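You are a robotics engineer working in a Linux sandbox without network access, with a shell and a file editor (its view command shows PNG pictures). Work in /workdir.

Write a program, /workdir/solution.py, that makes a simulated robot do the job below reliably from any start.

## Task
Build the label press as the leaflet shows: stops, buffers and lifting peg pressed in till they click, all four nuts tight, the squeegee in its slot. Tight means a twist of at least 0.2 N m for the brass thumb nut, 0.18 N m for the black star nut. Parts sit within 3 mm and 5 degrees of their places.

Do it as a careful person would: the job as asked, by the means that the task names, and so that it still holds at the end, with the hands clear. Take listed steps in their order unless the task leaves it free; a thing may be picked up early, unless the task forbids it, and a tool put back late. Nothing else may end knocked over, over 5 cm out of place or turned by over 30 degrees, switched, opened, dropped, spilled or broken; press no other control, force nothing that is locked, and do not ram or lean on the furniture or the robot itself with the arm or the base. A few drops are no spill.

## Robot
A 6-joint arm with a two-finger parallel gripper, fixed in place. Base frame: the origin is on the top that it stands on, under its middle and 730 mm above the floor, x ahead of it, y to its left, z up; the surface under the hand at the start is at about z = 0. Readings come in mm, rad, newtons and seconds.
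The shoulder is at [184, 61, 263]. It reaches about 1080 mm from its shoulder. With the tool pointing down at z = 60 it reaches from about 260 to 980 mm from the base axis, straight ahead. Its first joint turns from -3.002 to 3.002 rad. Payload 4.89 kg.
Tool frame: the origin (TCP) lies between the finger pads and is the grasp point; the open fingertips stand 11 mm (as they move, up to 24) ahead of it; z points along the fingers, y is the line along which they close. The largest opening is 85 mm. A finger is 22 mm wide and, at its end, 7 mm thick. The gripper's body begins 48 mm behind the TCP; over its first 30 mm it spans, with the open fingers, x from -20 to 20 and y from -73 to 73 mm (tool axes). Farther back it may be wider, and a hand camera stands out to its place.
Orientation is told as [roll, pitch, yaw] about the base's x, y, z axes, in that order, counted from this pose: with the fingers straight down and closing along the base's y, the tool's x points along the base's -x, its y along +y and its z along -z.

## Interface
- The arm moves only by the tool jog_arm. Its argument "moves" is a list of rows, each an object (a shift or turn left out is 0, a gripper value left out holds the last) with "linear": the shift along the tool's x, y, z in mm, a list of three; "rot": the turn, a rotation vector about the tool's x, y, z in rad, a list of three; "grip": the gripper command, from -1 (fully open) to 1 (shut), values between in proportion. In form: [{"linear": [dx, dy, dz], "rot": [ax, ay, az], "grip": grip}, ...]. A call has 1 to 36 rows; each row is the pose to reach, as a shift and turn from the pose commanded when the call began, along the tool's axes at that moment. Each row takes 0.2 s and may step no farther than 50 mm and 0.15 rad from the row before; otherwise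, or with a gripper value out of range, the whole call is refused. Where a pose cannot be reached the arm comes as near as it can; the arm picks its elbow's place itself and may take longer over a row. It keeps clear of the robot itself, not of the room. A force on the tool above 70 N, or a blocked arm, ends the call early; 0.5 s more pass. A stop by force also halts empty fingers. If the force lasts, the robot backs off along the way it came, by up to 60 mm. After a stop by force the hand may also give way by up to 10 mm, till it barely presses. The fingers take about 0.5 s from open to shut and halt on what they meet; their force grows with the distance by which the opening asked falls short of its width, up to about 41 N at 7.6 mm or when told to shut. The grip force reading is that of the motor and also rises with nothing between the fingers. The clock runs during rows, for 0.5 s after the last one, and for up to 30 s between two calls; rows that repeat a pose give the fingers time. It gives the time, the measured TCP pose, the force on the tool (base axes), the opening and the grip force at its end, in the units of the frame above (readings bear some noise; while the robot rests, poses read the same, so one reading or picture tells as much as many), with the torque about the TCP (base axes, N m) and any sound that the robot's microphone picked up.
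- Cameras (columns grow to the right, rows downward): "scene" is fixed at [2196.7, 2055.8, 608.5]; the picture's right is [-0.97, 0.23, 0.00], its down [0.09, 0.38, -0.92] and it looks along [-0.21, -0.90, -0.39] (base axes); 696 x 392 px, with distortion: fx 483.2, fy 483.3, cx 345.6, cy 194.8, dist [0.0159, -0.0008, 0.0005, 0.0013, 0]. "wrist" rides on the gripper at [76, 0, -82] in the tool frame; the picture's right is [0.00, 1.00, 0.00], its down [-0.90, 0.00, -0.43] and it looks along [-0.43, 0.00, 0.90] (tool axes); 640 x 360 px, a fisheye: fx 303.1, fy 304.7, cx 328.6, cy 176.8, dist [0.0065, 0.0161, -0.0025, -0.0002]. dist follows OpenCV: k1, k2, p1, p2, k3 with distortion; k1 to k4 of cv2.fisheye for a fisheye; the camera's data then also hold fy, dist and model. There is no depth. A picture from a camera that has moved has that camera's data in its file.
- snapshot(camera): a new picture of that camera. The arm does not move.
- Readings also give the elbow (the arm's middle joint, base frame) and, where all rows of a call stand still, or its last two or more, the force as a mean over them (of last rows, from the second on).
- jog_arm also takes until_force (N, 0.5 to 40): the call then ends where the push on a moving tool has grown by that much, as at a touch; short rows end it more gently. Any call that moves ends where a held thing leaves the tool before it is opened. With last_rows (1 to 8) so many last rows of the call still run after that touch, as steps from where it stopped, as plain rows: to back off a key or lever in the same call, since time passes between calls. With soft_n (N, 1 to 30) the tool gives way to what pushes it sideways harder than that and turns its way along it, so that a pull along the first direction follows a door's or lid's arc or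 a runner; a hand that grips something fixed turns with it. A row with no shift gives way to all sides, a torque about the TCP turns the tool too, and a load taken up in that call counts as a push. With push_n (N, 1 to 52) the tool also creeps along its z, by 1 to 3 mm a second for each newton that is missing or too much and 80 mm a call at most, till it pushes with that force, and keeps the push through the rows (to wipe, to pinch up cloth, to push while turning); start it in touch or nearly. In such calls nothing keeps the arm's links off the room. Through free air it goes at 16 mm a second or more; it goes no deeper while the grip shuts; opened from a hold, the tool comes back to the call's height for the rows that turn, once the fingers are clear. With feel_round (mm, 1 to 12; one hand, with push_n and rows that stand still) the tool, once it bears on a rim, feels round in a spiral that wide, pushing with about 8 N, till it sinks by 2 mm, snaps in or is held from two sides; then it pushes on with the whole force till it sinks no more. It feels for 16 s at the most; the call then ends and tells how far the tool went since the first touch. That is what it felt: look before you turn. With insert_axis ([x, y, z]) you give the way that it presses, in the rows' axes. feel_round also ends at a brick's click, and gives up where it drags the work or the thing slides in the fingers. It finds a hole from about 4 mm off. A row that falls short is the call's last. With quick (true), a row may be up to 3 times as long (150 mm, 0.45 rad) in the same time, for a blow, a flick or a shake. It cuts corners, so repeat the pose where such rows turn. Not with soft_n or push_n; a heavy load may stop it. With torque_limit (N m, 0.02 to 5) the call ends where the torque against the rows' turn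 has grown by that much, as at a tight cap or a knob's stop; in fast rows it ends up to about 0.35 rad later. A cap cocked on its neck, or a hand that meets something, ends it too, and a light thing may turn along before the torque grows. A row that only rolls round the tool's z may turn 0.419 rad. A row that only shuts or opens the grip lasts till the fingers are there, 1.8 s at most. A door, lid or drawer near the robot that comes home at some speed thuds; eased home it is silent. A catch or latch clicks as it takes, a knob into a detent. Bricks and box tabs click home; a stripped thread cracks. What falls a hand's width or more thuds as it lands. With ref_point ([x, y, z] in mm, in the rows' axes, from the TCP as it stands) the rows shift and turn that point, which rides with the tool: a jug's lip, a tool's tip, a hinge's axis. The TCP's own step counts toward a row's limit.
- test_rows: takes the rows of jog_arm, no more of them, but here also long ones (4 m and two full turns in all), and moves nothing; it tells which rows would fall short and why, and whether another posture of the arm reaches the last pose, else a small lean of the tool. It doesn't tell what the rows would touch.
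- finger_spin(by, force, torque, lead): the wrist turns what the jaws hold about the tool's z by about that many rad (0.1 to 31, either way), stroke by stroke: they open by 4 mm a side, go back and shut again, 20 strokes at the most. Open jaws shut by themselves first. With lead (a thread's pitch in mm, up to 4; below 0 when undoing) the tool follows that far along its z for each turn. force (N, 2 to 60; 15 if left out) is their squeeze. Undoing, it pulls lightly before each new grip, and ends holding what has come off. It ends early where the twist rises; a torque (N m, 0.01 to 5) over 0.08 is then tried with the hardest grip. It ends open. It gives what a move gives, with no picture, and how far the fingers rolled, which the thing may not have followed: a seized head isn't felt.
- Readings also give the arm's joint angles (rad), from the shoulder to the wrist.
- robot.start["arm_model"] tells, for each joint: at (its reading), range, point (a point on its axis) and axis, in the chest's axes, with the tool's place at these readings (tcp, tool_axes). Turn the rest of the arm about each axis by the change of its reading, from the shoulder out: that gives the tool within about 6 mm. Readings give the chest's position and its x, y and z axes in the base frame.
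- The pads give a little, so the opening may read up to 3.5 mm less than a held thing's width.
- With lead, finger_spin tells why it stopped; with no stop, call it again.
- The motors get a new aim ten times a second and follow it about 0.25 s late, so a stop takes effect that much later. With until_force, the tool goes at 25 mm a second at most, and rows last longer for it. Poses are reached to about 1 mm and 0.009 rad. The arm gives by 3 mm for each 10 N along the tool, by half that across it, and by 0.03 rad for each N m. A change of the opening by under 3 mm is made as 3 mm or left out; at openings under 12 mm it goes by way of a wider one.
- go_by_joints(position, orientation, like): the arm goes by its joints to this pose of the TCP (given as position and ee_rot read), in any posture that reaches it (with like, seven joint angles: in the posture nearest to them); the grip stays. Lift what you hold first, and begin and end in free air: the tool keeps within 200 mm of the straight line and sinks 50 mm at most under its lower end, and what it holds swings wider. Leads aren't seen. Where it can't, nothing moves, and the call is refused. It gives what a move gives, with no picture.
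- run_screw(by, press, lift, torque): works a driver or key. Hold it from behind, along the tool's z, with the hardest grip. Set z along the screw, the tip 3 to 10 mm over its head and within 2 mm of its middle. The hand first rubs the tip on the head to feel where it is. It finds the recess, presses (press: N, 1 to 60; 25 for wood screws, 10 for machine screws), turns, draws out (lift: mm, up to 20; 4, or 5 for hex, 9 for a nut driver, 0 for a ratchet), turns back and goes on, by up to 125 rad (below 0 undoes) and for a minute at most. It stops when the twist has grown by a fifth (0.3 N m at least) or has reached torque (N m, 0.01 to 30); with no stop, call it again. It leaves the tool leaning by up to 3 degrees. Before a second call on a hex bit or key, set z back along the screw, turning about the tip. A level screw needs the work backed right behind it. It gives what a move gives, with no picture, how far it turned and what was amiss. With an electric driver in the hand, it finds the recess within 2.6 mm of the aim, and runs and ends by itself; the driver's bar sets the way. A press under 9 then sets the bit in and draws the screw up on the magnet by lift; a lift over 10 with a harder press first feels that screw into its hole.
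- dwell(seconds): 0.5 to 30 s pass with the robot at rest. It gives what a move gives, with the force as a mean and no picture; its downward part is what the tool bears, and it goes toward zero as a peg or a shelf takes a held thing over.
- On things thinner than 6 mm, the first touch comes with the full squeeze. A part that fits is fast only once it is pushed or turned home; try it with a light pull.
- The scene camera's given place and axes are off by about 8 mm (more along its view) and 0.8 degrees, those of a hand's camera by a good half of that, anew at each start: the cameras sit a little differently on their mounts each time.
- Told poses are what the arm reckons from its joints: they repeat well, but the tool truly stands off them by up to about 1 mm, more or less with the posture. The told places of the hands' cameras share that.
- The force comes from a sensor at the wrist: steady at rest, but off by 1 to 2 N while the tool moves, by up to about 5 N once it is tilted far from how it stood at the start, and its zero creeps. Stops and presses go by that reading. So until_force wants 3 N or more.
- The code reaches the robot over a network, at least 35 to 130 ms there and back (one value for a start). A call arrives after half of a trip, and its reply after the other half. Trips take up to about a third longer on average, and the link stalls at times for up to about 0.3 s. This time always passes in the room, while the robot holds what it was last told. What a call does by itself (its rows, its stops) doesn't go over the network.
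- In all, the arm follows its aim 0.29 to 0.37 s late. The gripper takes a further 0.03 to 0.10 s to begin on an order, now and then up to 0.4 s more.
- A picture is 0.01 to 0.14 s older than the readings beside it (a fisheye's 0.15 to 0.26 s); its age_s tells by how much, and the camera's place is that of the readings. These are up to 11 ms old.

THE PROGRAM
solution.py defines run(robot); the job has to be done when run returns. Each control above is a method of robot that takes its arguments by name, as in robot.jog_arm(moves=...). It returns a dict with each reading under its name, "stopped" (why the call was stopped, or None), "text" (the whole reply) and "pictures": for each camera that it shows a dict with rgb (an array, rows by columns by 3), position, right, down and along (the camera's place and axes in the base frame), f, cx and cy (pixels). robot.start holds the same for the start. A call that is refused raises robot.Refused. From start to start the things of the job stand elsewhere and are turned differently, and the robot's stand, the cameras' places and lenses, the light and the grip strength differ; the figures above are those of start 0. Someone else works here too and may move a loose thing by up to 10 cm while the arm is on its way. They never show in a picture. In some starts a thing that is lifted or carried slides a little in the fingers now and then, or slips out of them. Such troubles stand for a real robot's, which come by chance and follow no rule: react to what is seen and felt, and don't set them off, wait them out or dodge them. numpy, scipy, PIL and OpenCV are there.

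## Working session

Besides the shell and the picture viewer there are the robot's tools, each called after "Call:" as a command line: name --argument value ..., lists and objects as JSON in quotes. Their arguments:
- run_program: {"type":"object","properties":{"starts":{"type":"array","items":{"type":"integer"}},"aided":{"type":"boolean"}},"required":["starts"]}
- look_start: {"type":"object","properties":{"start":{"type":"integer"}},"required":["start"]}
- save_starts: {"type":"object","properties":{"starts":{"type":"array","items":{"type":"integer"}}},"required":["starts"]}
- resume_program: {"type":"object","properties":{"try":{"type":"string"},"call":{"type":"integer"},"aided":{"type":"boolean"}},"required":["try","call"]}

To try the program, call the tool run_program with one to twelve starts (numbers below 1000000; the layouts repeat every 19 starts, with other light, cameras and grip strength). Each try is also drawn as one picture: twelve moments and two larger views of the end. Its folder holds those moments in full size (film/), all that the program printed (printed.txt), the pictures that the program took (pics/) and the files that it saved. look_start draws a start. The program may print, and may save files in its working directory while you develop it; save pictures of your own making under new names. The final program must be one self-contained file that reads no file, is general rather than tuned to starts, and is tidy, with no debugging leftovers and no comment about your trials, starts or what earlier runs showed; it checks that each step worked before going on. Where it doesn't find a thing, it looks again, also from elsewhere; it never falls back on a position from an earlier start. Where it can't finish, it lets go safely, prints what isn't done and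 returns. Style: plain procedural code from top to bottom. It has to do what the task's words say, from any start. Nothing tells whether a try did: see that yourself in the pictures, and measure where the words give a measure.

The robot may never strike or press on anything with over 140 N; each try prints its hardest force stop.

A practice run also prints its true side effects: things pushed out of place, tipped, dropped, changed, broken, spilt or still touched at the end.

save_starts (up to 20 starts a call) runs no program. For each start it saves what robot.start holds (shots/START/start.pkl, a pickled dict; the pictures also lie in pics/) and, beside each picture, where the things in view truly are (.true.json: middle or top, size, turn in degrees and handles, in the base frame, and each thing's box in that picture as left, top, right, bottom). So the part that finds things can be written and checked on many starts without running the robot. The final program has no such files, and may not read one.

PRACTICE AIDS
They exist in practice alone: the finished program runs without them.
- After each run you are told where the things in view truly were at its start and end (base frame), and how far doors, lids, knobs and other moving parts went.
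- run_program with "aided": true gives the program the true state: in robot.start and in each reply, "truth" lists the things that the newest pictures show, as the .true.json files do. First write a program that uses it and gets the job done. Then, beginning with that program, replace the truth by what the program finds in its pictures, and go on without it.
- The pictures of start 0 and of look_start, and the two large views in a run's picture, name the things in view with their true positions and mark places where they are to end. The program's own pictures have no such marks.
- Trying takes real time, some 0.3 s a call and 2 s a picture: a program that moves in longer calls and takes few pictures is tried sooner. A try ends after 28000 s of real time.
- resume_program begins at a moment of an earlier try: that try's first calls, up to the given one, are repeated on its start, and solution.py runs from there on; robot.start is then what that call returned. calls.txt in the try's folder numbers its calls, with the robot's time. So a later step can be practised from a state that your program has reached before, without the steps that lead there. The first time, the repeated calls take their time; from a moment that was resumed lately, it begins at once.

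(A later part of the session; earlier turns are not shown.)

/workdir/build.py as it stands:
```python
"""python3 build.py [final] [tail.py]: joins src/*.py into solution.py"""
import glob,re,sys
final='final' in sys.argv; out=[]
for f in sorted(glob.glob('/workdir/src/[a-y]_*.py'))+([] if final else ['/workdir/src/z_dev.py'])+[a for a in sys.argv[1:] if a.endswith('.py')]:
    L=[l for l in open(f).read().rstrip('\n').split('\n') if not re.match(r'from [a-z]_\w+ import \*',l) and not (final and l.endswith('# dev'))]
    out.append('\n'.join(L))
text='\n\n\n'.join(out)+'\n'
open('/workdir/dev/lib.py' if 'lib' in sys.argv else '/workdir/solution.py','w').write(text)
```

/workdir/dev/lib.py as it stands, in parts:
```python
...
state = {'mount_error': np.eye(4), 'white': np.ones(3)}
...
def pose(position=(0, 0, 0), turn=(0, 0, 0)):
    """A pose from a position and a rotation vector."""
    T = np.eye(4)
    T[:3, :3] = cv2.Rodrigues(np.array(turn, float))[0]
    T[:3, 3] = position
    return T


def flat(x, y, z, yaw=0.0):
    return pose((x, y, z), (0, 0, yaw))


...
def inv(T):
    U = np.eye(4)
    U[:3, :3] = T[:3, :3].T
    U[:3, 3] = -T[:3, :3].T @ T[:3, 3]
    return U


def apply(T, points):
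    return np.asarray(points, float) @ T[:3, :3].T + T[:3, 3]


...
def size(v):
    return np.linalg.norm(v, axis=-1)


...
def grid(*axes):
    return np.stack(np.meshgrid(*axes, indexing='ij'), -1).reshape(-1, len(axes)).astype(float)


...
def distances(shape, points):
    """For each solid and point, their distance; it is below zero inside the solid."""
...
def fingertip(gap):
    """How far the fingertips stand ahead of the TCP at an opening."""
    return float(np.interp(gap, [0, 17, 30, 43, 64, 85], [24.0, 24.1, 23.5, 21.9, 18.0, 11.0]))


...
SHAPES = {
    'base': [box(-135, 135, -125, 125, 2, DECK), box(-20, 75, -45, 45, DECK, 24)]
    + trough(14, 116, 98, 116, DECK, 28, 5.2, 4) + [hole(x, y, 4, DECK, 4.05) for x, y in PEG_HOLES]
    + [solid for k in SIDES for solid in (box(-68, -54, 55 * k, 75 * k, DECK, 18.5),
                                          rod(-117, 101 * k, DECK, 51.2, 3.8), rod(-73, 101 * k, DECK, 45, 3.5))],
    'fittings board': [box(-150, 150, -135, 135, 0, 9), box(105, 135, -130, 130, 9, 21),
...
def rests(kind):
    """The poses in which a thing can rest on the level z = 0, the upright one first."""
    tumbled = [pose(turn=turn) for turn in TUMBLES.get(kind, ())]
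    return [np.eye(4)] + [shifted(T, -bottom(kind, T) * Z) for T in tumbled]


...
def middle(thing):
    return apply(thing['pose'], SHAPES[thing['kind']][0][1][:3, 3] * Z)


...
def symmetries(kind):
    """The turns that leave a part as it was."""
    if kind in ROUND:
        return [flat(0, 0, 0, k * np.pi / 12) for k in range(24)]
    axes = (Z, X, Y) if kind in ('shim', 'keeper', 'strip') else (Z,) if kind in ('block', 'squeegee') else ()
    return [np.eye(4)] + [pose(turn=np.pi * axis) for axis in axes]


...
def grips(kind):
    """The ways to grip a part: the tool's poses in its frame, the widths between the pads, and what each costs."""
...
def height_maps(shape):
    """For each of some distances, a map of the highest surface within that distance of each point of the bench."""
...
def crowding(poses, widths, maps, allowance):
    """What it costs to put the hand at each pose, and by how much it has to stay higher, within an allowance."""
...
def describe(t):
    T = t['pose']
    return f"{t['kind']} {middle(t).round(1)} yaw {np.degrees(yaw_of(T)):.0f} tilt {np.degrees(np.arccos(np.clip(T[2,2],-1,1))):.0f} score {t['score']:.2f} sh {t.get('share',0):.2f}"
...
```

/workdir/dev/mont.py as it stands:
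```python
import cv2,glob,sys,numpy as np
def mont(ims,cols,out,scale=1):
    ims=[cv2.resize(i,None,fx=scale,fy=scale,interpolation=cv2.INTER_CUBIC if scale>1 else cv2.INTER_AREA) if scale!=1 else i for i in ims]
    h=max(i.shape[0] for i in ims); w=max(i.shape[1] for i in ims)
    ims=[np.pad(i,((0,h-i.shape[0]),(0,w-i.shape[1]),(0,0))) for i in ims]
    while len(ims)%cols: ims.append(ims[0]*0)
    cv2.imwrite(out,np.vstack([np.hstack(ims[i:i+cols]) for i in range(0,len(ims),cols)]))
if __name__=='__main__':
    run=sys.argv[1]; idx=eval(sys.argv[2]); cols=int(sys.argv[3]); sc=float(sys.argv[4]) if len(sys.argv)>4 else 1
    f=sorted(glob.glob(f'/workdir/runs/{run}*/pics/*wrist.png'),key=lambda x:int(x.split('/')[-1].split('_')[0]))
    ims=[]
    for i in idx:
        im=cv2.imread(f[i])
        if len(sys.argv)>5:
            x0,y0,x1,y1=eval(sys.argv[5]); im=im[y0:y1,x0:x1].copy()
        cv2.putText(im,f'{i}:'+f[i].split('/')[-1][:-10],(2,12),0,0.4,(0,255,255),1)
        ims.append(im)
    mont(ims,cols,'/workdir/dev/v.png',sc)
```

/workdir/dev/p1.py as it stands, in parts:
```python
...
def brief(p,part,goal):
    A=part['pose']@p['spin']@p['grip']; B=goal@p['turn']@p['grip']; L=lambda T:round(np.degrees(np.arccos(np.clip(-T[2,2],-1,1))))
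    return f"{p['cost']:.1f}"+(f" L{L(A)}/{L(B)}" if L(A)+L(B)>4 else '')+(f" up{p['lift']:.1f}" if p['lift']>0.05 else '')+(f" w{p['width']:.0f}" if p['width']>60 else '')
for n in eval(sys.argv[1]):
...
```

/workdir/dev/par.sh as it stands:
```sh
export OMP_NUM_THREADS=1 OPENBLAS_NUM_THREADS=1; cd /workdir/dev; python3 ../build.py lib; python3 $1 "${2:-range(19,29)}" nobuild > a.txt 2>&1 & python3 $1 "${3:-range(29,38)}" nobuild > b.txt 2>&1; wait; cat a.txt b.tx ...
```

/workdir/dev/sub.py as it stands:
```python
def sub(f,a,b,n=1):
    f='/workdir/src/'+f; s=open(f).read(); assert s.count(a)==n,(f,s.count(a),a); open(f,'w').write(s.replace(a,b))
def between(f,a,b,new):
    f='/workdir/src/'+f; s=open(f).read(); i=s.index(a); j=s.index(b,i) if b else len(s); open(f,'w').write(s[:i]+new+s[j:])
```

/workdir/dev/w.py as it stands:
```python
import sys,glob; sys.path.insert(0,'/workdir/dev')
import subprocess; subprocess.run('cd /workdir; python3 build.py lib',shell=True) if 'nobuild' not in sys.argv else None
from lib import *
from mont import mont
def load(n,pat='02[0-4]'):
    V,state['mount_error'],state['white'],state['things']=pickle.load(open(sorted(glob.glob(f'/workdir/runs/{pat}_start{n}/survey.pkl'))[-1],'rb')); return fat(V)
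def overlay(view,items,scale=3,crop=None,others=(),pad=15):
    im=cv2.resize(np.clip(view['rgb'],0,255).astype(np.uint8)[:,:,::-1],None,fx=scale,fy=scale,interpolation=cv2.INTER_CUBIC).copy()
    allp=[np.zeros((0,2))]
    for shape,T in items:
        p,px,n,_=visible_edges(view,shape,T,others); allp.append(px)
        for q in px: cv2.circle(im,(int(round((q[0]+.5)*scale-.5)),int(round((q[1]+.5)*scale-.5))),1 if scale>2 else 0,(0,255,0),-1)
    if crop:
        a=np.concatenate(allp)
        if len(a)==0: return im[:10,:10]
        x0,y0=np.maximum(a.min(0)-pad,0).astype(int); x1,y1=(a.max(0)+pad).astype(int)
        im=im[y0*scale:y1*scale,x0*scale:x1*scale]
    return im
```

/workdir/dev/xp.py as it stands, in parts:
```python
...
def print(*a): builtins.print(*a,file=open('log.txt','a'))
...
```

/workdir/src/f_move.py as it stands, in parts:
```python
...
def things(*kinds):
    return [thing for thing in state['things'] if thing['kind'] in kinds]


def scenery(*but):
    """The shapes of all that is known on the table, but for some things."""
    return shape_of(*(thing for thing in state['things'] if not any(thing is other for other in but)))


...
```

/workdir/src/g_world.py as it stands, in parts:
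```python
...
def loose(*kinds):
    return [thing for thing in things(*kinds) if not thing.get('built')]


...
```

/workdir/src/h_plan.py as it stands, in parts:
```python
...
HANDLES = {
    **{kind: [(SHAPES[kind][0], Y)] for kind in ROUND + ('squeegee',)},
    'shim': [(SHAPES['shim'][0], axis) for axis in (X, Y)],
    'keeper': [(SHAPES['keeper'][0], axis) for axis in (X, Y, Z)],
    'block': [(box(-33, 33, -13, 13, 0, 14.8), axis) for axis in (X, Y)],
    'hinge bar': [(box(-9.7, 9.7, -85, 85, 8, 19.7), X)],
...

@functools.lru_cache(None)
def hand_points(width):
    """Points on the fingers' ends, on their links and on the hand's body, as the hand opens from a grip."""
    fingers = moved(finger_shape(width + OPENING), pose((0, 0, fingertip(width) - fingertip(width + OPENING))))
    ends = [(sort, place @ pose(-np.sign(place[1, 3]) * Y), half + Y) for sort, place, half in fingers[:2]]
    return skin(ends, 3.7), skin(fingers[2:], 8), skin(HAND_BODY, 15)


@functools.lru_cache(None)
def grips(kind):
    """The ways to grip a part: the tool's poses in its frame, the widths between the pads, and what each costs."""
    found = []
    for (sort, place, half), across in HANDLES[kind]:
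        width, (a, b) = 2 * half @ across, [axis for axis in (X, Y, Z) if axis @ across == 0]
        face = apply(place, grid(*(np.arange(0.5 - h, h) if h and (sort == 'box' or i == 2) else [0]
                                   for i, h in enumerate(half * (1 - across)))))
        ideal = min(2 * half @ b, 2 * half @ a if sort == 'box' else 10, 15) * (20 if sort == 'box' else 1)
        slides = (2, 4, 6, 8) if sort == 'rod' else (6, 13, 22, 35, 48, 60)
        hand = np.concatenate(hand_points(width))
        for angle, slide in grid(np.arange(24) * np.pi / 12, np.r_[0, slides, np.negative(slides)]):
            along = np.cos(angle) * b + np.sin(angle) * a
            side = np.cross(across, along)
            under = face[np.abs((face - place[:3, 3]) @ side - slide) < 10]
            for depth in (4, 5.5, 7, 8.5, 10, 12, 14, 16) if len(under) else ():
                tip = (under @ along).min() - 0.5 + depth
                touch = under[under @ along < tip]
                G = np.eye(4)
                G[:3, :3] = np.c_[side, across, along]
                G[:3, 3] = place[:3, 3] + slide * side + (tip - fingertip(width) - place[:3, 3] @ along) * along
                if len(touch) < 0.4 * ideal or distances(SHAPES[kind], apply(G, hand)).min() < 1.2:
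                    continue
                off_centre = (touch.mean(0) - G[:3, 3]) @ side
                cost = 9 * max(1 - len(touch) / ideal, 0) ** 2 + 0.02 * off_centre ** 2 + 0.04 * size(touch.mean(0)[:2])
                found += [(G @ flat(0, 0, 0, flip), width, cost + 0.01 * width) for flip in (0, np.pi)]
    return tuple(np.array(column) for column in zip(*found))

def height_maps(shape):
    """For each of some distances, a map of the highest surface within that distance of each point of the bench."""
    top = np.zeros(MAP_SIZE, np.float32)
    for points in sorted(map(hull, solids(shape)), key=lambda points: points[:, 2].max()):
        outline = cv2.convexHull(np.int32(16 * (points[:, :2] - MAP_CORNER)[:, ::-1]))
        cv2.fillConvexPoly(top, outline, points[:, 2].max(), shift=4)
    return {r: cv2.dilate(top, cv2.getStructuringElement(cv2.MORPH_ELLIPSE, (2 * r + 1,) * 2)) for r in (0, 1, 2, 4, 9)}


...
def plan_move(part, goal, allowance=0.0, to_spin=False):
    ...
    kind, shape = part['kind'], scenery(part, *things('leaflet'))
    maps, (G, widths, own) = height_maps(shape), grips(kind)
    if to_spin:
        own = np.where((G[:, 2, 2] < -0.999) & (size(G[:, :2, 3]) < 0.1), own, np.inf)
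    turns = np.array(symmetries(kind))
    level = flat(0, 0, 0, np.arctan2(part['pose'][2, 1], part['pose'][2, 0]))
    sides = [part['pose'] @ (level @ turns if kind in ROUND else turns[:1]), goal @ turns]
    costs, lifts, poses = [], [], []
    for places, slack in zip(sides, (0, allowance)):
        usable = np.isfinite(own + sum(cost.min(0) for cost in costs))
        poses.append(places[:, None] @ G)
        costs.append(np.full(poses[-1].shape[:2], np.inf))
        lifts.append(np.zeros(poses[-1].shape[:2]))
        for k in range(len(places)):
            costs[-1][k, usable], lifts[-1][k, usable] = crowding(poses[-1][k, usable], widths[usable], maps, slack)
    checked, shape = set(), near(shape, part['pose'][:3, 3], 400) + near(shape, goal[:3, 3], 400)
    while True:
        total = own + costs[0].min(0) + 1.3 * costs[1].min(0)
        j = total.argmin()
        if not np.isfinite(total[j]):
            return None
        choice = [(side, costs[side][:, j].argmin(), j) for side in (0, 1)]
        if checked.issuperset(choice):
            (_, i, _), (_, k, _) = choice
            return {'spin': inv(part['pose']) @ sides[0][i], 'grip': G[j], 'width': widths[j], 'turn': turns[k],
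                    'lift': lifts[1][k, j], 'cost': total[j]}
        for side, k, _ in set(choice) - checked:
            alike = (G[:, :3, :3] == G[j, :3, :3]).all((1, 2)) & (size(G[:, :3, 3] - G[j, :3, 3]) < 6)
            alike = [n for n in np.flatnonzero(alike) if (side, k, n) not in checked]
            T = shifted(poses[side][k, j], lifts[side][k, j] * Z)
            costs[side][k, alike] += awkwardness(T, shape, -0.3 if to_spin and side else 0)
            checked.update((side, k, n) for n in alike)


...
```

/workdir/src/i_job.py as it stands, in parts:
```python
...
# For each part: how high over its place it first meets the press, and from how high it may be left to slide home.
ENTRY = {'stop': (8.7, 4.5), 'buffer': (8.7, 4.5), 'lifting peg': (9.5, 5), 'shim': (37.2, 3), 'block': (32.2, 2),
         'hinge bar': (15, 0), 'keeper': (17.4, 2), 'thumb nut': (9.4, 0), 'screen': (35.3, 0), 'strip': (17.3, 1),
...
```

View /workdir/start0/pics/000_scene.png

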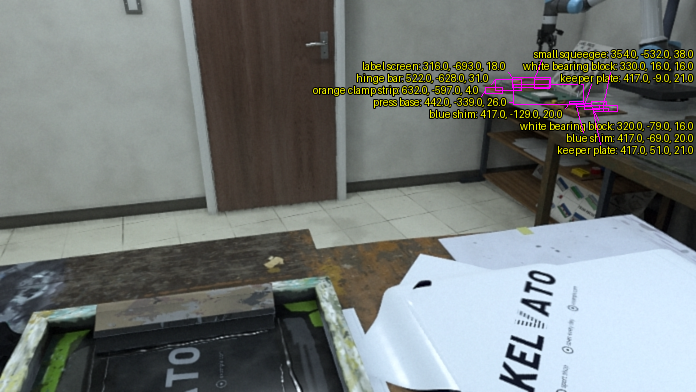

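View /workdir/dev/leaf0.png

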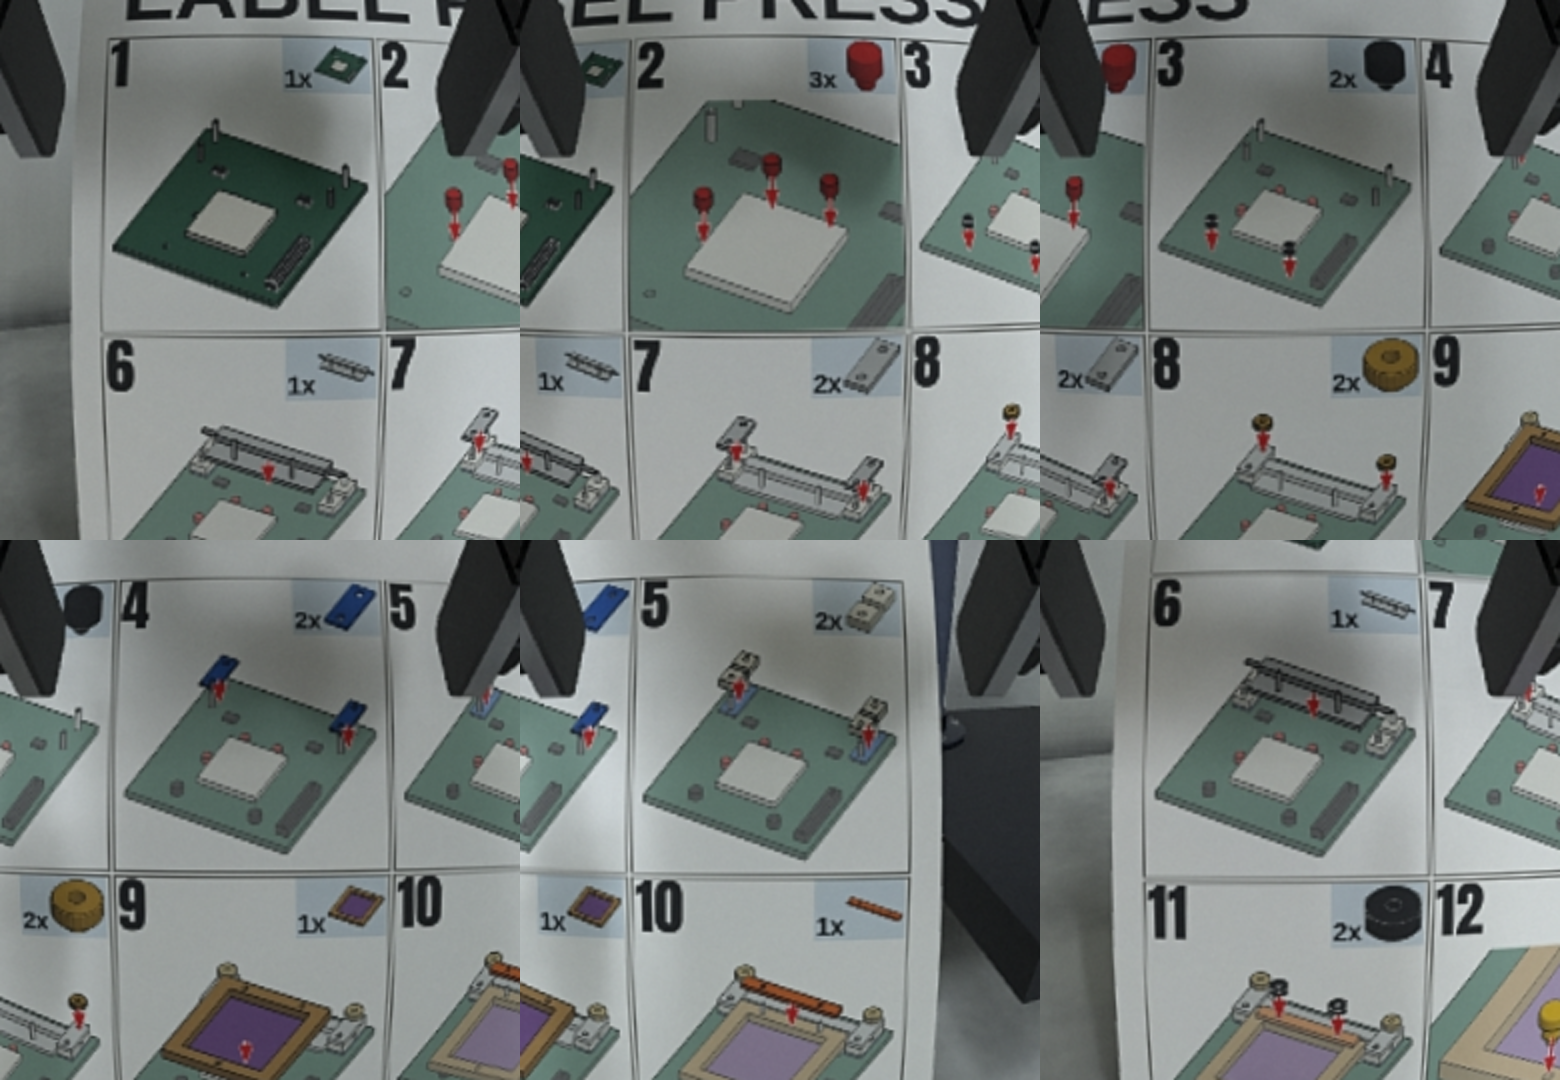

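```bash
cd /workdir; ls runs | grep -E "start(19|21)$"; python3 dev/mont.py 020_start19 "[1,3,4,13]" 2 1.4 || python3 dev/mont.py 021_start19 "[1,3,4,13]" 2 1.4
```

```text
018_start19
018_start21
020_start19
021_start21
```

View /workdir/dev/v.png

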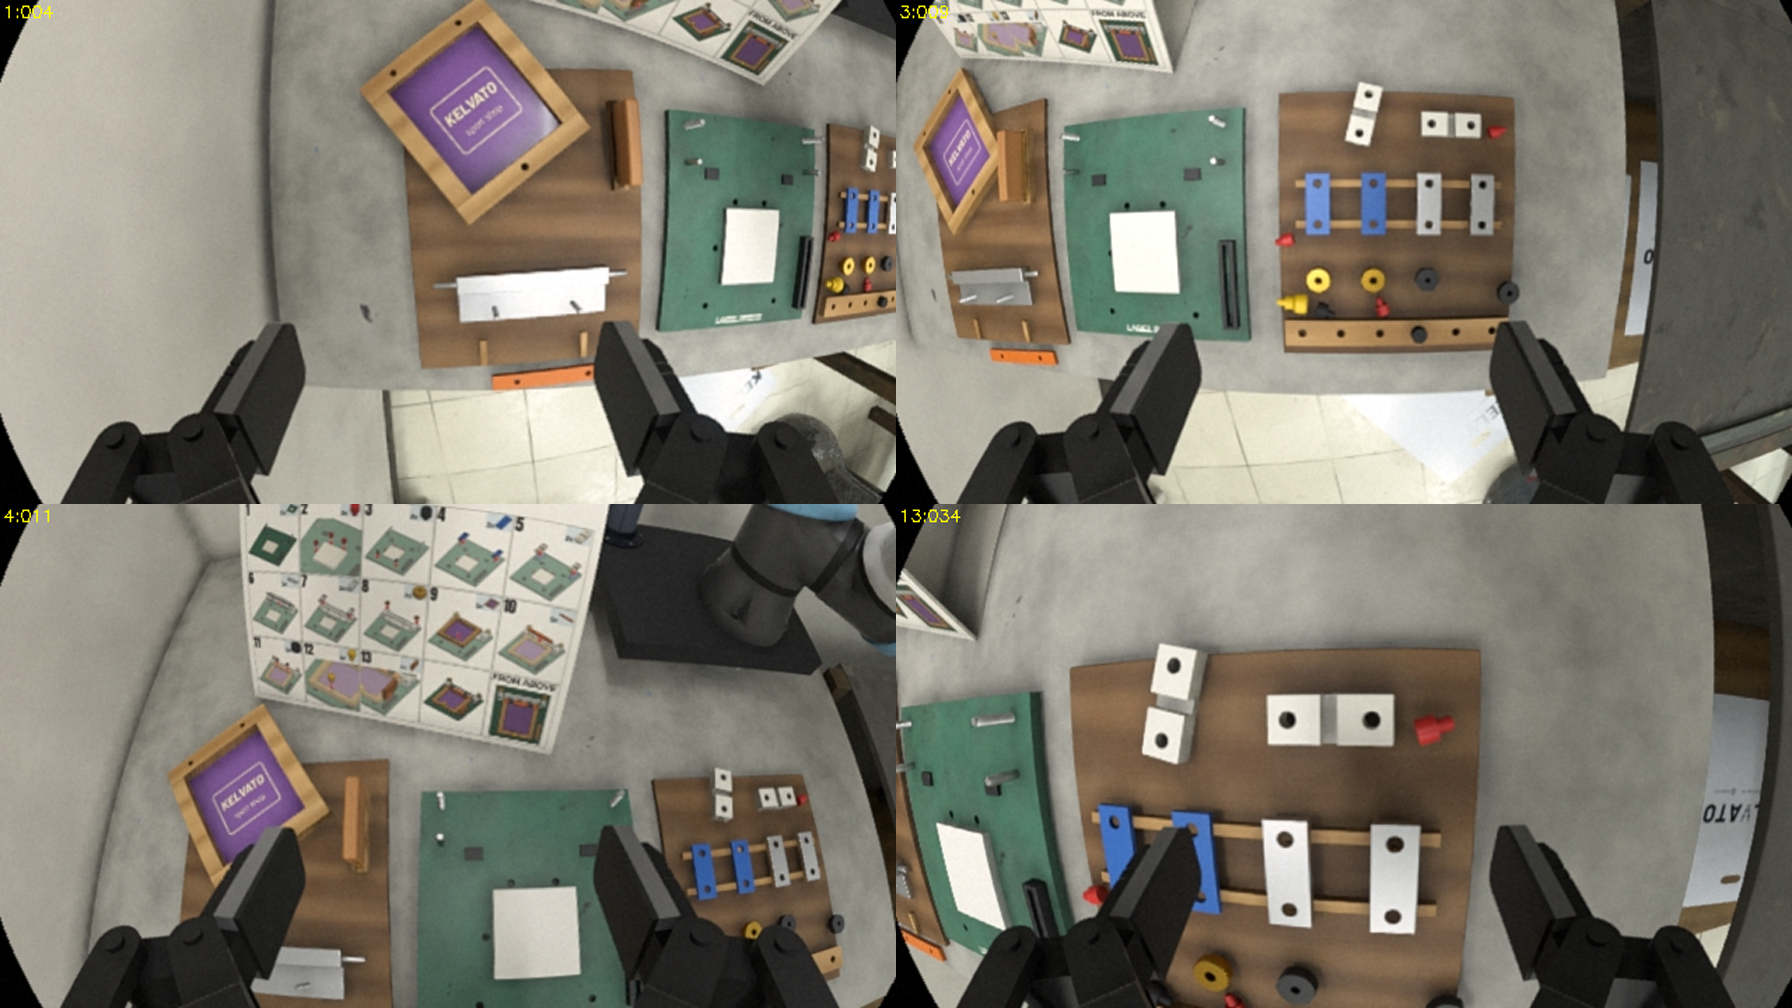

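```bash
cd /workdir/dev; cat > p2.py <<'E'
from w import *
n=int(sys.argv[1])
state['mount_error'],state['things']=pickle.load(open(f'world_{n}.pkl','rb'))
for t in state['things']: print(describe(t))
base=things('base')[0]
def L(T): return np.degrees(np.arccos(np.clip(-T[...,2,2],-1,1)))
for kind,place in [('stop',(-28,-25,14)),('stop',(30,-53,14)),('buffer',(104,60,14))]:
    goal=base['pose']@pose(place)
    G,widths,own=grips(kind); print(kind,len(G))
    maps=height_maps(scenery(*things('leaflet')))
    best_=np.full(len(G),np.inf); lf=np.zeros(len(G))
    for U in symmetries(kind):
        c,l=crowding(goal@U@G,widths,maps,4.5); lf=np.where(c<best_,l,lf); best_=np.minimum(best_,c)
    ang=L(G).round()
    for a in np.unique(ang):
        m=(ang==a)&np.isfinite(best_)
        print('  place lean',a,(ang==a).sum(),m.sum(),(own+best_)[m].min().round(1) if m.any() else '', lf[m].min().round(1) if m.any() else '')
    for part in loose(kind):
        maps=height_maps(scenery(part,*things('leaflet')))
        level = flat(0, 0, 0, np.arctan2(part['pose'][2, 1], part['pose'][2, 0]))
        b=np.full(len(G),np.inf)
        for U in symmetries(kind):
            c,l=crowding(part['pose']@level@U@G,widths,maps,0); b=np.minimum(b,c)
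        print(describe(part),{int(a):int(np.isfinite(b[ang==a]).sum()) for a in np.unique(ang)},'both',np.isfinite(b+best_).sum())
E
python3 p2.py 19
```

```text
base [ 442.5 -337.9    8. ] yaw 0 tilt 0 score 0.52 sh 0.00
leaflet [ 207.6 -509.1  135.2] yaw -13 tilt 0 score 0.65 sh 0.00
fittings board [442.1 -37.5   4.5] yaw 0 tilt 0 score 0.61 sh 0.00
shim [ 417.2 -127.8   19.5] yaw -0 tilt 0 score 0.85 sh 0.86
shim [417.1 -67.8  19.5] yaw 0 tilt 0 score 0.79 sh 0.80
stop [334.8  68.1  15. ] yaw 107 tilt 91 score 0.76 sh 0.84
stop [534.6 -56.3  16. ] yaw 22 tilt 90 score 0.71 sh 0.77
stop [ 455.5 -161.6   16. ] yaw 112 tilt 90 score 0.63 sh 0.66
thumb nut [ 499.8 -127.5   20. ] yaw -0 tilt 0 score 0.76 sh 0.89
thumb nut [499.6 -67.5  20. ] yaw -0 tilt 0 score 0.73 sh 0.89
lifting peg [ 527.2 -147.1   20. ] yaw -91 tilt 90 score 0.63 sh 0.70
star nut [499.4  -7.5  20. ] yaw 0 tilt 0 score 0.86 sh 0.90
buffer [561.4 -15.8  27.4] yaw 0 tilt 0 score 0.78 sh 0.86
star nut [516.2  89.6  20. ] yaw 0 tilt 0 score 0.73 sh 0.87
buffer [ 535.3 -125.3   18. ] yaw 70 tilt 90 score 0.58 sh 0.64
block [329.7  17.3  16.4] yaw 90 tilt 0 score 0.78 sh 0.95
keeper [416.5  52.4  21. ] yaw 0 tilt 0 score 0.75 sh 0.93
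keeper [416.4  -7.6  21. ] yaw 0 tilt 0 score 0.68 sh 0.87
block [320.1 -77.8  16.4] yaw 167 tilt 0 score 0.66 sh 0.87
screen board [ 440.6 -631.3    4.5] yaw 3 tilt 0 score 0.31 sh 0.00
screen [ 317.1 -692.6    9.5] yaw 39 tilt 0 score 0.68 sh 0.92
strip [ 632.4 -596.3    6. ] yaw 5 tilt 0 score 0.79 sh 0.91
hinge bar [ 505.2 -628.2   18.8] yaw 3 tilt 0 score 0.55 sh 0.76
squeegee [ 354.8 -530.1   45.8] yaw 3 tilt 3 score 0.46 sh 0.78
stop 3456
  place lean 0.0 144 66 2.4 -0.0
  place lean 15.0 288 120 2.3 -0.0
  place lean 30.0 288 104 3.0 -0.0
  place lean 45.0 288 72 3.0 -0.0
  place lean 60.0 288 22 3.7 1.1
  place lean 75.0 288 0  
  place lean 90.0 288 0  
  place lean 105.0 288 0  
  place lean 120.0 288 0  
  place lean 135.0 288 0  
  place lean 150.0 288 0  
  place lean 165.0 288 0  
  place lean 180.0 144 0  
stop [334.8  68.1  15. ] yaw 107 tilt 91 score 0.76 sh 0.84 {0: 0, 15: 0, 30: 0, 45: 0, 60: 12, 75: 16, 90: 32, 105: 4, 120: 0, 135: 12, 150: 10, 165: 0, 180: 0} both 0
stop [534.6 -56.3  16. ] yaw 22 tilt 90 score 0.71 sh 0.77 {0: 0, 15: 0, 30: 0, 45: 0, 60: 0, 75: 8, 90: 8, 105: 0, 120: 0, 135: 2, 150: 0, 165: 0, 180: 0} both 0
stop [ 455.5 -161.6   16. ] yaw 112 tilt 90 score 0.63 sh 0.66 {0: 0, 15: 0, 30: 9, 45: 16, 60: 28, 75: 36, 90: 40, 105: 12, 120: 28, 135: 16, 150: 18, 165: 0, 180: 0} both 0
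stop 3456
  place lean 0.0 144 66 1.8 -0.0
  place lean 15.0 288 124 2.3 -0.0
  place lean 30.0 288 112 2.7 -0.0
  place lean 45.0 288 54 2.9 -0.0
  place lean 60.0 288 32 3.0 -0.0
  place lean 75.0 288 0  
  place lean 90.0 288 0  
  place lean 105.0 288 0  
  place lean 120.0 288 0  
  place lean 135.0 288 0  
  place lean 150.0 288 0  
  place lean 165.0 288 0  
  place lean 180.0 144 0  
stop [334.8  68.1  15. ] yaw 107 tilt 91 score 0.76 sh 0.84 {0: 0, 15: 0, 30: 0, 45: 0, 60: 12, 75: 16, 90: 32, 105: 4, 120: 0, 135: 12, 150: 10, 165: 0, 180: 0} both 0
stop [534.6 -56.3  16. ] yaw 22 tilt 90 score 0.71 sh 0.77 {0: 0, 15: 0, 30: 0, 45: 0, 60: 0, 75: 8, 90: 8, 105: 0, 120: 0, 135: 2, 150: 0, 165: 0, 180: 0} both 0
stop [ 455.5 -161.6   16. ] yaw 112 tilt 90 score 0.63 sh 0.66 {0: 0, 15: 0, 30: 9, 45: 16, 60: 28, 75: 36, 90: 40, 105: 12, 120: 28, 135: 16, 150: 18, 165: 0, 180: 0} both 0
buffer 3456
  place lean 0.0 144 144 0.2 -0.0
  place lean 15.0 288 228 0.4 -0.0
  place lean 30.0 288 168 1.2 -0.0
  place lean 45.0 288 108 1.8 -0.0
  place lean 60.0 288 48 2.5 -0.0
  place lean 75.0 288 0  
  place lean 90.0 288 0  
  place lean 105.0 288 0  
  place lean 120.0 288 0  
  place lean 135.0 288 0  
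  place lean 150.0 288 0  
  place lean 165.0 288 0  
  place lean 180.0 144 0  
buffer [561.4 -15.8  27.4] yaw 0 tilt 0 score 0.78 sh 0.86 {0: 108, 15: 144, 30: 68, 45: 36, 60: 12, 75: 0, 90: 0, 105: 0, 120: 0, 135: 0, 150: 0, 165: 0, 180: 0} both 368
buffer [ 535.3 -125.3   18. ] yaw 70 tilt 90 score 0.58 sh 0.64 {0: 0, 15: 0, 30: 0, 45: 0, 60: 0, 75: 0, 90: 0, 105: 0, 120: 0, 135: 0, 150: 0, 165: 0, 180: 0} both 0
```

```bash
cd /workdir/dev; cat > e1.py <<'E'
from sub import *
between('h_plan.py','@functools.lru_cache(None)\ndef grips','def height_maps','''@functools.lru_cache(None)
def grips(kind):
    """The ways to grip a part: the tool's poses in its frame, the widths between the pads, and what each costs."""
    found = []
    for (sort, place, half), across in HANDLES[kind]:
        width, (a, b) = 2 * half @ across, [axis for axis in (X, Y, Z) if axis @ across == 0]
        if sort == 'rod':
            face, ideal = apply(place, grid([0], [0], np.arange(0.25 - half[2], half[2], 0.5))), 20
            angles, slides, depths = np.arange(13), (1.3, 2.6, 4, 6, 8), (3, 3.7, 4.4, 5.2, 6, 7, 8.5, 10, 12, 14)
        else:
            face = apply(place, grid(*(np.arange(0.5 - h, h) if h else [0] for h in half * (1 - across))))
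            ideal = 20 * min(2 * half @ a, 2 * half @ b, 15)
            angles, slides, depths = np.arange(24), (6, 13, 22, 35, 48, 60), (4, 5.5, 7, 8.5, 10, 12, 14, 16)
        hand = np.concatenate(hand_points(width))
        for angle, slide in grid(angles * np.pi / 12, np.r_[0, slides, np.negative(slides)]):
            along = np.cos(angle) * b + np.sin(angle) * a
            side = np.cross(across, along)
            under = face[np.abs((face - place[:3, 3]) @ side - slide) < 10]
            for depth in depths if len(under) else ():
                tip = (under @ along).min() - 0.4 + depth
                touch = under[under @ along < tip]
                G = np.eye(4)
                G[:3, :3] = np.c_[side, across, along]
                G[:3, 3] = place[:3, 3] + slide * side + (tip - fingertip(width) - place[:3, 3] @ along) * along
                if len(touch) < 0.4 * ideal or distances(SHAPES[kind], apply(G, hand)).min() < 1.2:
                    continue
                off_centre = (touch.mean(0) - G[:3, 3]) @ side
                cost = 9 * max(1 - len(touch) / ideal, 0) ** 2 + 0.02 * off_centre ** 2 + 0.04 * size(touch.mean(0)[:2])
                cost += 0.02 * width + 0.5 * abs(np.sin(2 * angle)) + 0.3 * max(5 - depth, 0)
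                found += [(G @ flat(0, 0, 0, flip), width, cost) for flip in (0, np.pi)]
    return tuple(np.array(column) for column in zip(*found))


''')
sub('h_plan.py',"zip(sides, (0, allowance))","zip(sides, (0.6, allowance))")
sub('h_plan.py',"""            return {'spin': inv(part['pose']) @ sides[0][i], 'grip': G[j], 'width': widths[j], 'turn': turns[k],
                    'lift': lifts[1][k, j], 'cost': total[j]}""","""            return {'spin': inv(part['pose']) @ sides[0][i], 'grip': G[j], 'width': widths[j], 'turn': turns[k],
                    'lifts': (lifts[0][i, j], lifts[1][k, j]), 'cost': total[j]}""")
sub('i_job.py',"'stop': (8.7, 4.5), 'buffer': (8.7, 4.5), 'lifting peg': (9.5, 5)","'stop': (8.7, 5), 'buffer': (8.7, 5), 'lifting peg': (9.5, 5.5)")
E
python3 e1.py; sed -i "s/p\['lift'\]/p['lifts'][1]/g" p1.py; python3 ../build.py lib; sed -i 's/maps,4.5)/maps,5)/; s/maps,0)/maps,0.6)/' p2.py; python3 p2.py 19 | grep -v "0  $" | tail -28; timeout 560 bash par.sh p1.py "range(19,24)" "range(24,29)"
```

```text
hinge bar [ 505.2 -628.2   18.8] yaw 3 tilt 0 score 0.55 sh 0.76
squeegee [ 354.8 -530.1   45.8] yaw 3 tilt 3 score 0.46 sh 0.78
stop 2640
  place lean 0.0 176 92 2.4 -0.0
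  place lean 15.0 176 104 2.7 -0.0
  place lean 30.0 198 118 3.6 -0.0
  place lean 45.0 220 98 3.8 -0.0
  place lean 60.0 220 26 4.4 0.2
stop [334.8  68.1  15. ] yaw 107 tilt 91 score 0.76 sh 0.84 {0: 0, 15: 0, 30: 0, 45: 1, 60: 20, 75: 32, 90: 54, 105: 24, 120: 6, 135: 30, 150: 13, 165: 0, 180: 0} both 0
stop [534.6 -56.3  16. ] yaw 22 tilt 90 score 0.71 sh 0.77 {0: 0, 15: 0, 30: 0, 45: 0, 60: 0, 75: 10, 90: 12, 105: 2, 120: 0, 135: 6, 150: 0, 165: 0, 180: 0} both 0
stop [ 455.5 -161.6   16. ] yaw 112 tilt 90 score 0.63 sh 0.66 {0: 0, 15: 0, 30: 7, 45: 22, 60: 48, 75: 58, 90: 72, 105: 52, 120: 54, 135: 24, 150: 18, 165: 0, 180: 0} both 3
stop 2640
  place lean 0.0 176 92 1.8 -0.0
  place lean 15.0 176 108 2.7 -0.0
  place lean 30.0 198 120 3.3 -0.0
  place lean 45.0 220 65 3.6 -0.0
  place lean 60.0 220 35 3.7 -0.0
stop [334.8  68.1  15. ] yaw 107 tilt 91 score 0.76 sh 0.84 {0: 0, 15: 0, 30: 0, 45: 1, 60: 20, 75: 32, 90: 54, 105: 24, 120: 6, 135: 30, 150: 13, 165: 0, 180: 0} both 0
stop [534.6 -56.3  16. ] yaw 22 tilt 90 score 0.71 sh 0.77 {0: 0, 15: 0, 30: 0, 45: 0, 60: 0, 75: 10, 90: 12, 105: 2, 120: 0, 135: 6, 150: 0, 165: 0, 180: 0} both 0
stop [ 455.5 -161.6   16. ] yaw 112 tilt 90 score 0.63 sh 0.66 {0: 0, 15: 0, 30: 7, 45: 22, 60: 48, 75: 58, 90: 72, 105: 52, 120: 54, 135: 24, 150: 18, 165: 0, 180: 0} both 1
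buffer 2640
  place lean 0.0 176 176 0.4 -0.0
  place lean 15.0 176 162 1.1 -0.0
  place lean 30.0 198 148 1.9 -0.0
  place lean 45.0 220 124 2.6 -0.0
  place lean 60.0 220 45 3.3 -0.0
buffer [561.4 -15.8  27.4] yaw 0 tilt 0 score 0.78 sh 0.86 {0: 154, 15: 112, 30: 74, 45: 46, 60: 14, 75: 0, 90: 0, 105: 0, 120: 0, 135: 0, 150: 0, 165: 0, 180: 0} both 400
buffer [ 535.3 -125.3   18. ] yaw 70 tilt 90 score 0.58 sh 0.64 {0: 0, 15: 0, 30: 0, 45: 0, 60: 0, 75: 0, 90: 0, 105: 0, 120: 0, 135: 0, 150: 0, 165: 0, 180: 0} both 0
19 stop FAIL [13s], stop FAIL [12s], stop PARK(0.5) 8.5 L60/30 up3.1, buff 0.4, buff FAIL [7s], shim 1.9, shim 1.9, bloc 3.7 L15/15 w66, bloc 2.3 L15/15, hing 0.8, keep 2.6 w66, keep 2.6 w66, thum 0.5, thum 0.5, scre 3.8, stri 3.0, star 0.5, star 0.5, lift 6.6 L33/60, sque 0.5 45s
20 stop 1.9, stop FAIL [13s], stop 5.7 L30/60, buff 0.4, buff PARK(0.4) 5.6 L30/60 up1.1, shim 1.9, shim 3.0, bloc 3.2 L15/15, bloc 1.5, hing 0.6, keep 2.6 w66, keep 2.8 w66, thum 0.5, thum 1.9, scre 3.5, stri 1.1 L8/0, star 0.5, star 0.5, lift 4.3 L33/60, sque 0.5 23s
21 stop FAIL [7s], stop PARK(4.6 L21/15) 8.4 L60/30 up3.1, stop PARK(2.5) 8.0 L60/30 up3.1, buff 0.4, buff 5.7 L30/60 up1.3, shim 1.8, shim 1.9, bloc 0.9, bloc 1.9, hing 1.1, keep 2.6 w66, keep 2.6 w66, thum 0.5, thum 0.5, scre 3.8, stri 1.2, star FAIL [33s], star 0.5, lift 0.4, sque 0.5 50s
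22 stop 2.6, stop 2.6, stop FAIL [10s], buff 0.4, buff 0.4, shim 1.8, shim 1.8, bloc 3.7 L15/15 w66, bloc 1.5, hing 0.7, keep 2.7 w66, keep 2.7 w66, thum 0.5, thum 0.5, scre 3.9, stri 1.1 L5/0, star 0.5, star 0.5, lift 0.4, sque 0.4 21s
23 stop FAIL [14s], stop FAIL [24s], stop PARK(0.3) 8.6 L60/30 up3.1, buff 0.4, buff PARK(0.4) 5.6 L30/60 up1.1, shim 1.9, shim 1.9, bloc 2.5 L15/15, bloc 2.3 L15/15, hing 5.2 L15/15, keep 2.6 w66, keep 2.6 w66, thum 0.5, thum 0.5, scre 3.7, stri FAIL, star 0.5, star 0.5, lift 0.4, sque 0.5 53s
24 stop 1.9, stop FAIL [13s], stop PARK(1.0) 8.6 L60/30 up3.1, buff 6.0 L30/60 up1.1, buff 6.4 L30/60 up2.4, shim 1.9, shim 4.3 L15/15 up1.7, bloc 3.7 L15/15 w66, bloc 2.4 L15/15, hing 1.2, keep 2.6 w66, keep 3.9 L15/15 up1.7 w66, thum 0.5, thum 3.3, scre 3.8, stri FAIL, star 0.5, star 0.5, lift 0.4, sque 0.5 31s
25 stop 1.9, stop 1.9, stop 1.8, buff 0.4, buff PARK(2.7 L21/15) 5.6 L30/60 up1.1, shim 2.0, shim 1.9, bloc 1.0, bloc 3.2 L15/15, hing 0.6, keep 2.6 w66, keep 2.6 w66, thum 0.5, thum 0.5, scre 3.8, stri 1.0 L5/0, star PARK(1.0 L15/15) 0.5, star 0.5, lift 0.4, no squeegee 14s
26 stop 2.6, stop PARK(5.1 L15/15) 17.2 L60/30 up4.5, stop 8.7 L60/30 up4.1, buff 0.4, buff 0.4, shim 1.9, shim 1.9, bloc 2.9 L15/15, bloc 2.6 L15/15, hing 0.6, keep 2.6 w66, keep 2.6 w66, thum 0.5, thum PARK(1.0 L15/15) 0.5, scre 3.8, stri 2.9 L6/0, star 0.5, star 0.5, lift PARK(0.5) 5.0 L33/60, sque 0.5 14s
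27 stop FAIL [8s], stop FAIL [13s], stop PARK(0.4) 8.6 L60/30 up3.1, buff 0.4, buff PARK(1.4) 5.6 L30/60 up1.1, shim 2.0, shim 4.3 L15/15 up1.7, bloc 4.6 L15/15 w66, bloc 3.8 L15/15, hing 0.6, keep 2.6 w66, keep 3.9 L15/15 up1.7 w66, thum 0.5, thum 4.0, scre 3.7, stri 2.4, star 0.5, star 0.5, lift 0.4, sque 0.4 32s
28 stop 1.9, stop FAIL [13s], stop PARK(1.1 L15/15) 8.6 L60/30 up3.1, buff 0.4, buff 7.6 L30/60 up1.1, shim 3.1, shim 4.3 L15/15 up1.7, bloc 3.7 L15/15 w66, bloc 3.2 L15/15, hing 2.2, keep 2.8 w66, keep 3.9 L15/15 up1.7 w66, thum 1.6, thum 3.5, scre 3.7, stri 2.4 L8/0, star 0.5, star 0.5, lift 0.4, sque 0.5 23s
```

```bash
cd /workdir/dev; cat > p3.py <<'E'
from w import *
state['mount_error'],state['things']=pickle.load(open(f'world_19.pkl','rb'))
base=things('base')[0]
kind='stop'
def L(T): return np.degrees(np.arccos(np.clip(-T[...,2,2],-1,1)))
G,widths,own=grips(kind)
maps=height_maps(scenery(*things('leaflet')))
lying=flat(520,-338,24)@rests('stop')[1]
def need(P):
    b=np.full(len(G),np.inf)
    for U in symmetries(kind):
        c,l=crowding(P@U@G,widths,maps,20); b=np.minimum(b,np.where(np.isfinite(c),l,np.inf))
    return b
a=need(flat(470,-338,24)@rests('stop')[1]); b=need(base['pose']@pose((-28,-25,14))); c=need(base['pose']@pose((104,60,14)))
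for i in range(0,len(G),2):
    if 40<L(G[i])<50:
        tip=apply(G[i],(0,0,fingertip(14)))
        if a[i]<3 and min(b[i],c[i])<8: print(L(G[i]).round(),tip.round(1),a[i:i+2].round(1),b[i:i+2].round(1),c[i:i+2].round(1),own[i].round(1))
E
python3 p3.py
```

```text
45.0 [-0.8  0.   6.3] [0.9 0.9] [2.4 2.4] [2.4 2.4] 4.7
45.0 [-0.3  0.   5.8] [1.4 1.4] [2.9 2.9] [2.9 2.9] 3.5
45.0 [0.2 0.  5.3] [1.9 1.9] [3.4 3.4] [3.4 3.4] 2.5
45.0 [0.8 0.  4.7] [2.4 2.4] [4. 4.] [3.9 3.9] 1.6
45.0 [-1.7  0.   5.4] [-0. -0.] [3.3 3.3] [3.3 3.3] 4.9
45.0 [-1.2  0.   4.9] [0.5 0.5] [3.8 3.8] [3.8 3.8] 3.7
45.0 [-0.7  0.   4.4] [1. 1.] [4.3 4.3] [4.3 4.3] 2.6
45.0 [-0.2  0.   3.8] [1.5 1.5] [4.9 4.9] [4.9 4.9] 1.7
45.0 [0.4 0.  3.2] [2.1 2.1] [5.4 5.4] [5.4 5.4] 1.3
45.0 [1.1 0.  2.5] [2.8 2.8] [6.1 6.1] [6.1 6.1] 0.9
45.0 [-2.6  0.   4.4] [-0. -0.] [4.2 4.2] [4.2 4.2] 5.1
45.0 [-2.1  0.   4. ] [-0. -0.] [4.7 4.7] [4.7 4.7] 3.9
45.0 [-1.6  0.   3.5] [0. 0.] [5.2 5.2] [5.2 5.2] 2.8
45.0 [-1.1  0.   2.9] [0.6 0.6] [5.8 5.8] [5.8 5.8] 1.9
45.0 [-0.5  0.   2.3] [1.2 1.2] [6.4 6.4] [6.4 6.4] 1.4
45.0 [0.2 0.  1.6] [1.9 1.9] [7.1 7.1] [7.1 7.1] 1.0
45.0 [-3.6  0.   3.5] [-0. -0.] [5.2 5.2] [5.2 5.2] 5.5
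45.0 [-3.1  0.   3. ] [-0. -0.] [5.7 5.7] [5.7 5.7] 4.2
45.0 [-2.6  0.   2.5] [-0. -0.] [6.2 6.2] [6.2 6.2] 3.1
45.0 [-2.1  0.   1.9] [-0. -0.] [6.8 6.8] [6.8 6.8] 2.2
45.0 [-1.5  0.   1.3] [0.2 0.2] [7.3 7.3] [7.3 7.3] 1.7
45.0 [-5.  0.  2.] [-0. -0.] [6.6 6.6] [6.6 6.6] 6.1
45.0 [-4.5  0.   1.5] [-0. -0.] [7.1 7.1] [7.1 7.1] 4.7
45.0 [-4.   0.   1.1] [-0. -0.] [7.6 7.6] [7.6 7.6] 3.6
45.0 [0.1 0.  7.2] [1.8 1.8] [1.5 1.5] [1.5 1.5] 4.6
45.0 [0.6 0.  6.7] [2.3 2.3] [2. 2.] [2. 2.] 3.4
45.0 [1.1 0.  6.2] [2.8 2.8] [2.5 2.5] [2.5 2.5] 2.4
45.0 [1.1 0.  8.1] [2.7 2.7] [0.6 0.6] [0.6 0.6] 4.6
```

```bash
cd /workdir/dev; cat > p4.py <<'E'
from w import *
for n in range(19,38):
    state['mount_error'],state['things']=pickle.load(open(f'world_{n}.pkl','rb'))
    print(n,'; '.join(f"{t['kind'][:6]} {middle(t).round().astype(int)} t{np.degrees(np.arccos(np.clip(t['pose'][2,2],-1,1))):.0f}" for t in state['things'] if t['pose'][2,2]<0.985))
E
python3 p4.py; cat n7.py | head -30; grep -i -E "star|strip" truth_all.txt | head -20
```

```text
19 stop [335  68  15] t91; stop [535 -56  16] t90; stop [ 455 -162   16] t90; liftin [ 527 -147   20] t90; buffer [ 535 -125   18] t90
20 stop [ 322 -182   16] t90; stop [ 469 -218   16] t90; liftin [534  46  20] t90; buffer [527 -11  18] t90
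21 stop [534 -98  16] t90; stop [ 395 -264   16] t90; stop [ 339 -248   16] t90; buffer [ 493 -104   18] t90
22 stop [ 325 -155   16] t90
23 stop [ 496 -204   16] t90; stop [ 337 -263   16] t90; stop [ 474 -157   16] t90; buffer [520 -71  18] t90; strip [ 626 -732   11] t16
24 stop [ 477 -262   16] t90; stop [ 528 -234   16] t90; buffer [ 339 -160   18] t90; buffer [359 -89  18] t90; strip [ 615 -739    9] t34
25 buffer [478 -89  18] t90
26 stop [ 515 -200   16] t90; stop [486 -21  16] t90; liftin [ 464 -178   21] t93
27 stop [ 482 -154   16] t90; stop [458 -65  16] t90; stop [ 424 -191   16] t90; buffer [ 470 -205   18] t90
28 stop [ 464 -113   16] t90; stop [ 272 -267   16] t90; buffer [405 -10  18] t90
29 stop [ 490 -249   16] t90; stop [ 345 -186   16] t90; stop [ 520 -159   16] t90; buffer [ 522 -100   18] t90
30 strip [ 623 -624   17] t24
31 stop [ 431 -266   16] t90; stop [ 528 -171   16] t90; liftin [ 524 -237   21] t78; buffer [ 480 -174   18] t90; buffer [537 -75  18] t90
32 stop [ 473 -191   16] t90; stop [ 525 -260   16] t90; buffer [356  -8  18] t90
33 stop [ 489 -217   16] t90; stop [ 437 -266   16] t90; liftin [ 531 -184   20] t90; buffer [ 373 -268   18] t90
34 liftin [528  79  19] t96
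35 stop [403 -16  16] t90; stop [ 493 -160   16] t90; stop [ 524 -191   16] t90; liftin [527 -21  20] t90; buffer [529 -70  18] t90
36 stop [471 -72  16] t90; strip [ 574 -587   10] t90
37 stop [ 528 -155   16] t90; liftin [ 474 -162   20] t90
from w import *
ims=[]
for n,colour,z,which in eval(sys.argv[1]):
    V=load(n); b=things(['fittings board','screen board'][which])[0]; views=V[11:17] if which==0 else V[17:]
    c=b['pose'][:2,3]; r=(215,205) if which==0 else (290,300); p=1.3 if which==0 else 1.9
    xs,ys=(np.arange(-a,a,p)+b for a,b in zip(r,c)); P=grid(xs,ys,[z]).reshape(len(xs),-1,3)
    S=[seen_at(v,P) for v in views]; rgb=sum(sample(v['rgb'],px)*w[...,None] for v,(px,w) in zip(views,S))/(sum(w for _,w in S)[...,None]+1e-3)
    L=colour_at(views,S,colour); im=np.hstack([rgb[...,::-1],np.dstack([L*255]*3)]).clip(0,255).astype(np.uint8).copy(); cv2.putText(im,f'{n} {colour}',(2,12),0,.45,(0,255,255)); ims.append(im)
mont(ims,3,'v.png')
   orange clamp strip [632.0, -597.0, 4.0] [150.0, 20.0, 8.0] 95.0 180 [0.0, 8.0] {}
   orange clamp strip [603.0, -678.0, 14.0] [150.0, 20.0, 8.0] 87.0 10 [0.0, 28.0] {}
   orange clamp strip [590.0, -727.0, 21.0] [150.0, 20.0, 8.0] 91.0 0 [17.0, 25.0] {}
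   orange clamp strip [594.0, -702.0, 19.0] [150.0, 20.0, 8.0] 79.0 5 [9.0, 30.0] {}
   orange clamp strip [626.0, -730.0, 11.0] [150.0, 20.0, 8.0] -105.0 16 [-1.0, 22.0] {}
   orange clamp strip [614.0, -739.0, 9.0] [150.0, 20.0, 8.0] -91.0 35 [0.0, 18.0] {}
   black star nut [285.0, -132.0, 17.0] [26.0, 26.0, 16.0] 126.0 0 [9.0, 25.0] {}
   black star nut [454.0, -44.0, 17.0] [26.0, 26.0, 16.0] 119.0 0 [9.0, 25.0] {}
   orange clamp strip [542.0, -691.0, 20.0] [150.0, 20.0, 8.0] 104.0 5 [9.0, 31.0] {}
   orange clamp strip [594.0, -798.0, 21.0] [150.0, 20.0, 8.0] 105.0 6 [9.0, 33.0] {}
   orange clamp strip [555.0, -774.0, 21.0] [150.0, 20.0, 8.0] 94.0 0 [17.0, 25.0] {}
   orange clamp strip [555.0, -743.0, 21.0] [150.0, 20.0, 8.0] 98.0 9 [6.0, 36.0] {}
   orange clamp strip [591.0, -707.0, 19.0] [150.0, 20.0, 8.0] 96.0 5 [9.0, 29.0] {}
   orange clamp strip [623.0, -624.0, 16.0] [150.0, 20.0, 8.0] -80.0 24 [0.0, 31.0] {}
   orange clamp strip [624.0, -756.0, 4.0] [150.0, 20.0, 8.0] -80.0 0 [0.0, 8.0] {}
   black star nut [488.0, -71.0, 17.0] [26.0, 26.0, 16.0] 39.0 0 [9.0, 25.0] {}
   black star nut [492.0, -22.0, 17.0] [26.0, 26.0, 16.0] 116.0 0 [9.0, 25.0] {}
   orange clamp strip [589.0, -761.0, 21.0] [150.0, 20.0, 8.0] 91.0 0 [17.0, 25.0] {}
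   orange clamp strip [620.0, -741.0, 4.0] [150.0, 20.0, 8.0] 87.0 0 [0.0, 8.0] {}
   orange clamp strip [595.0, -617.0, 21.0] [150.0, 20.0, 8.0] 93.0 0 [17.0, 25.0] {}
```

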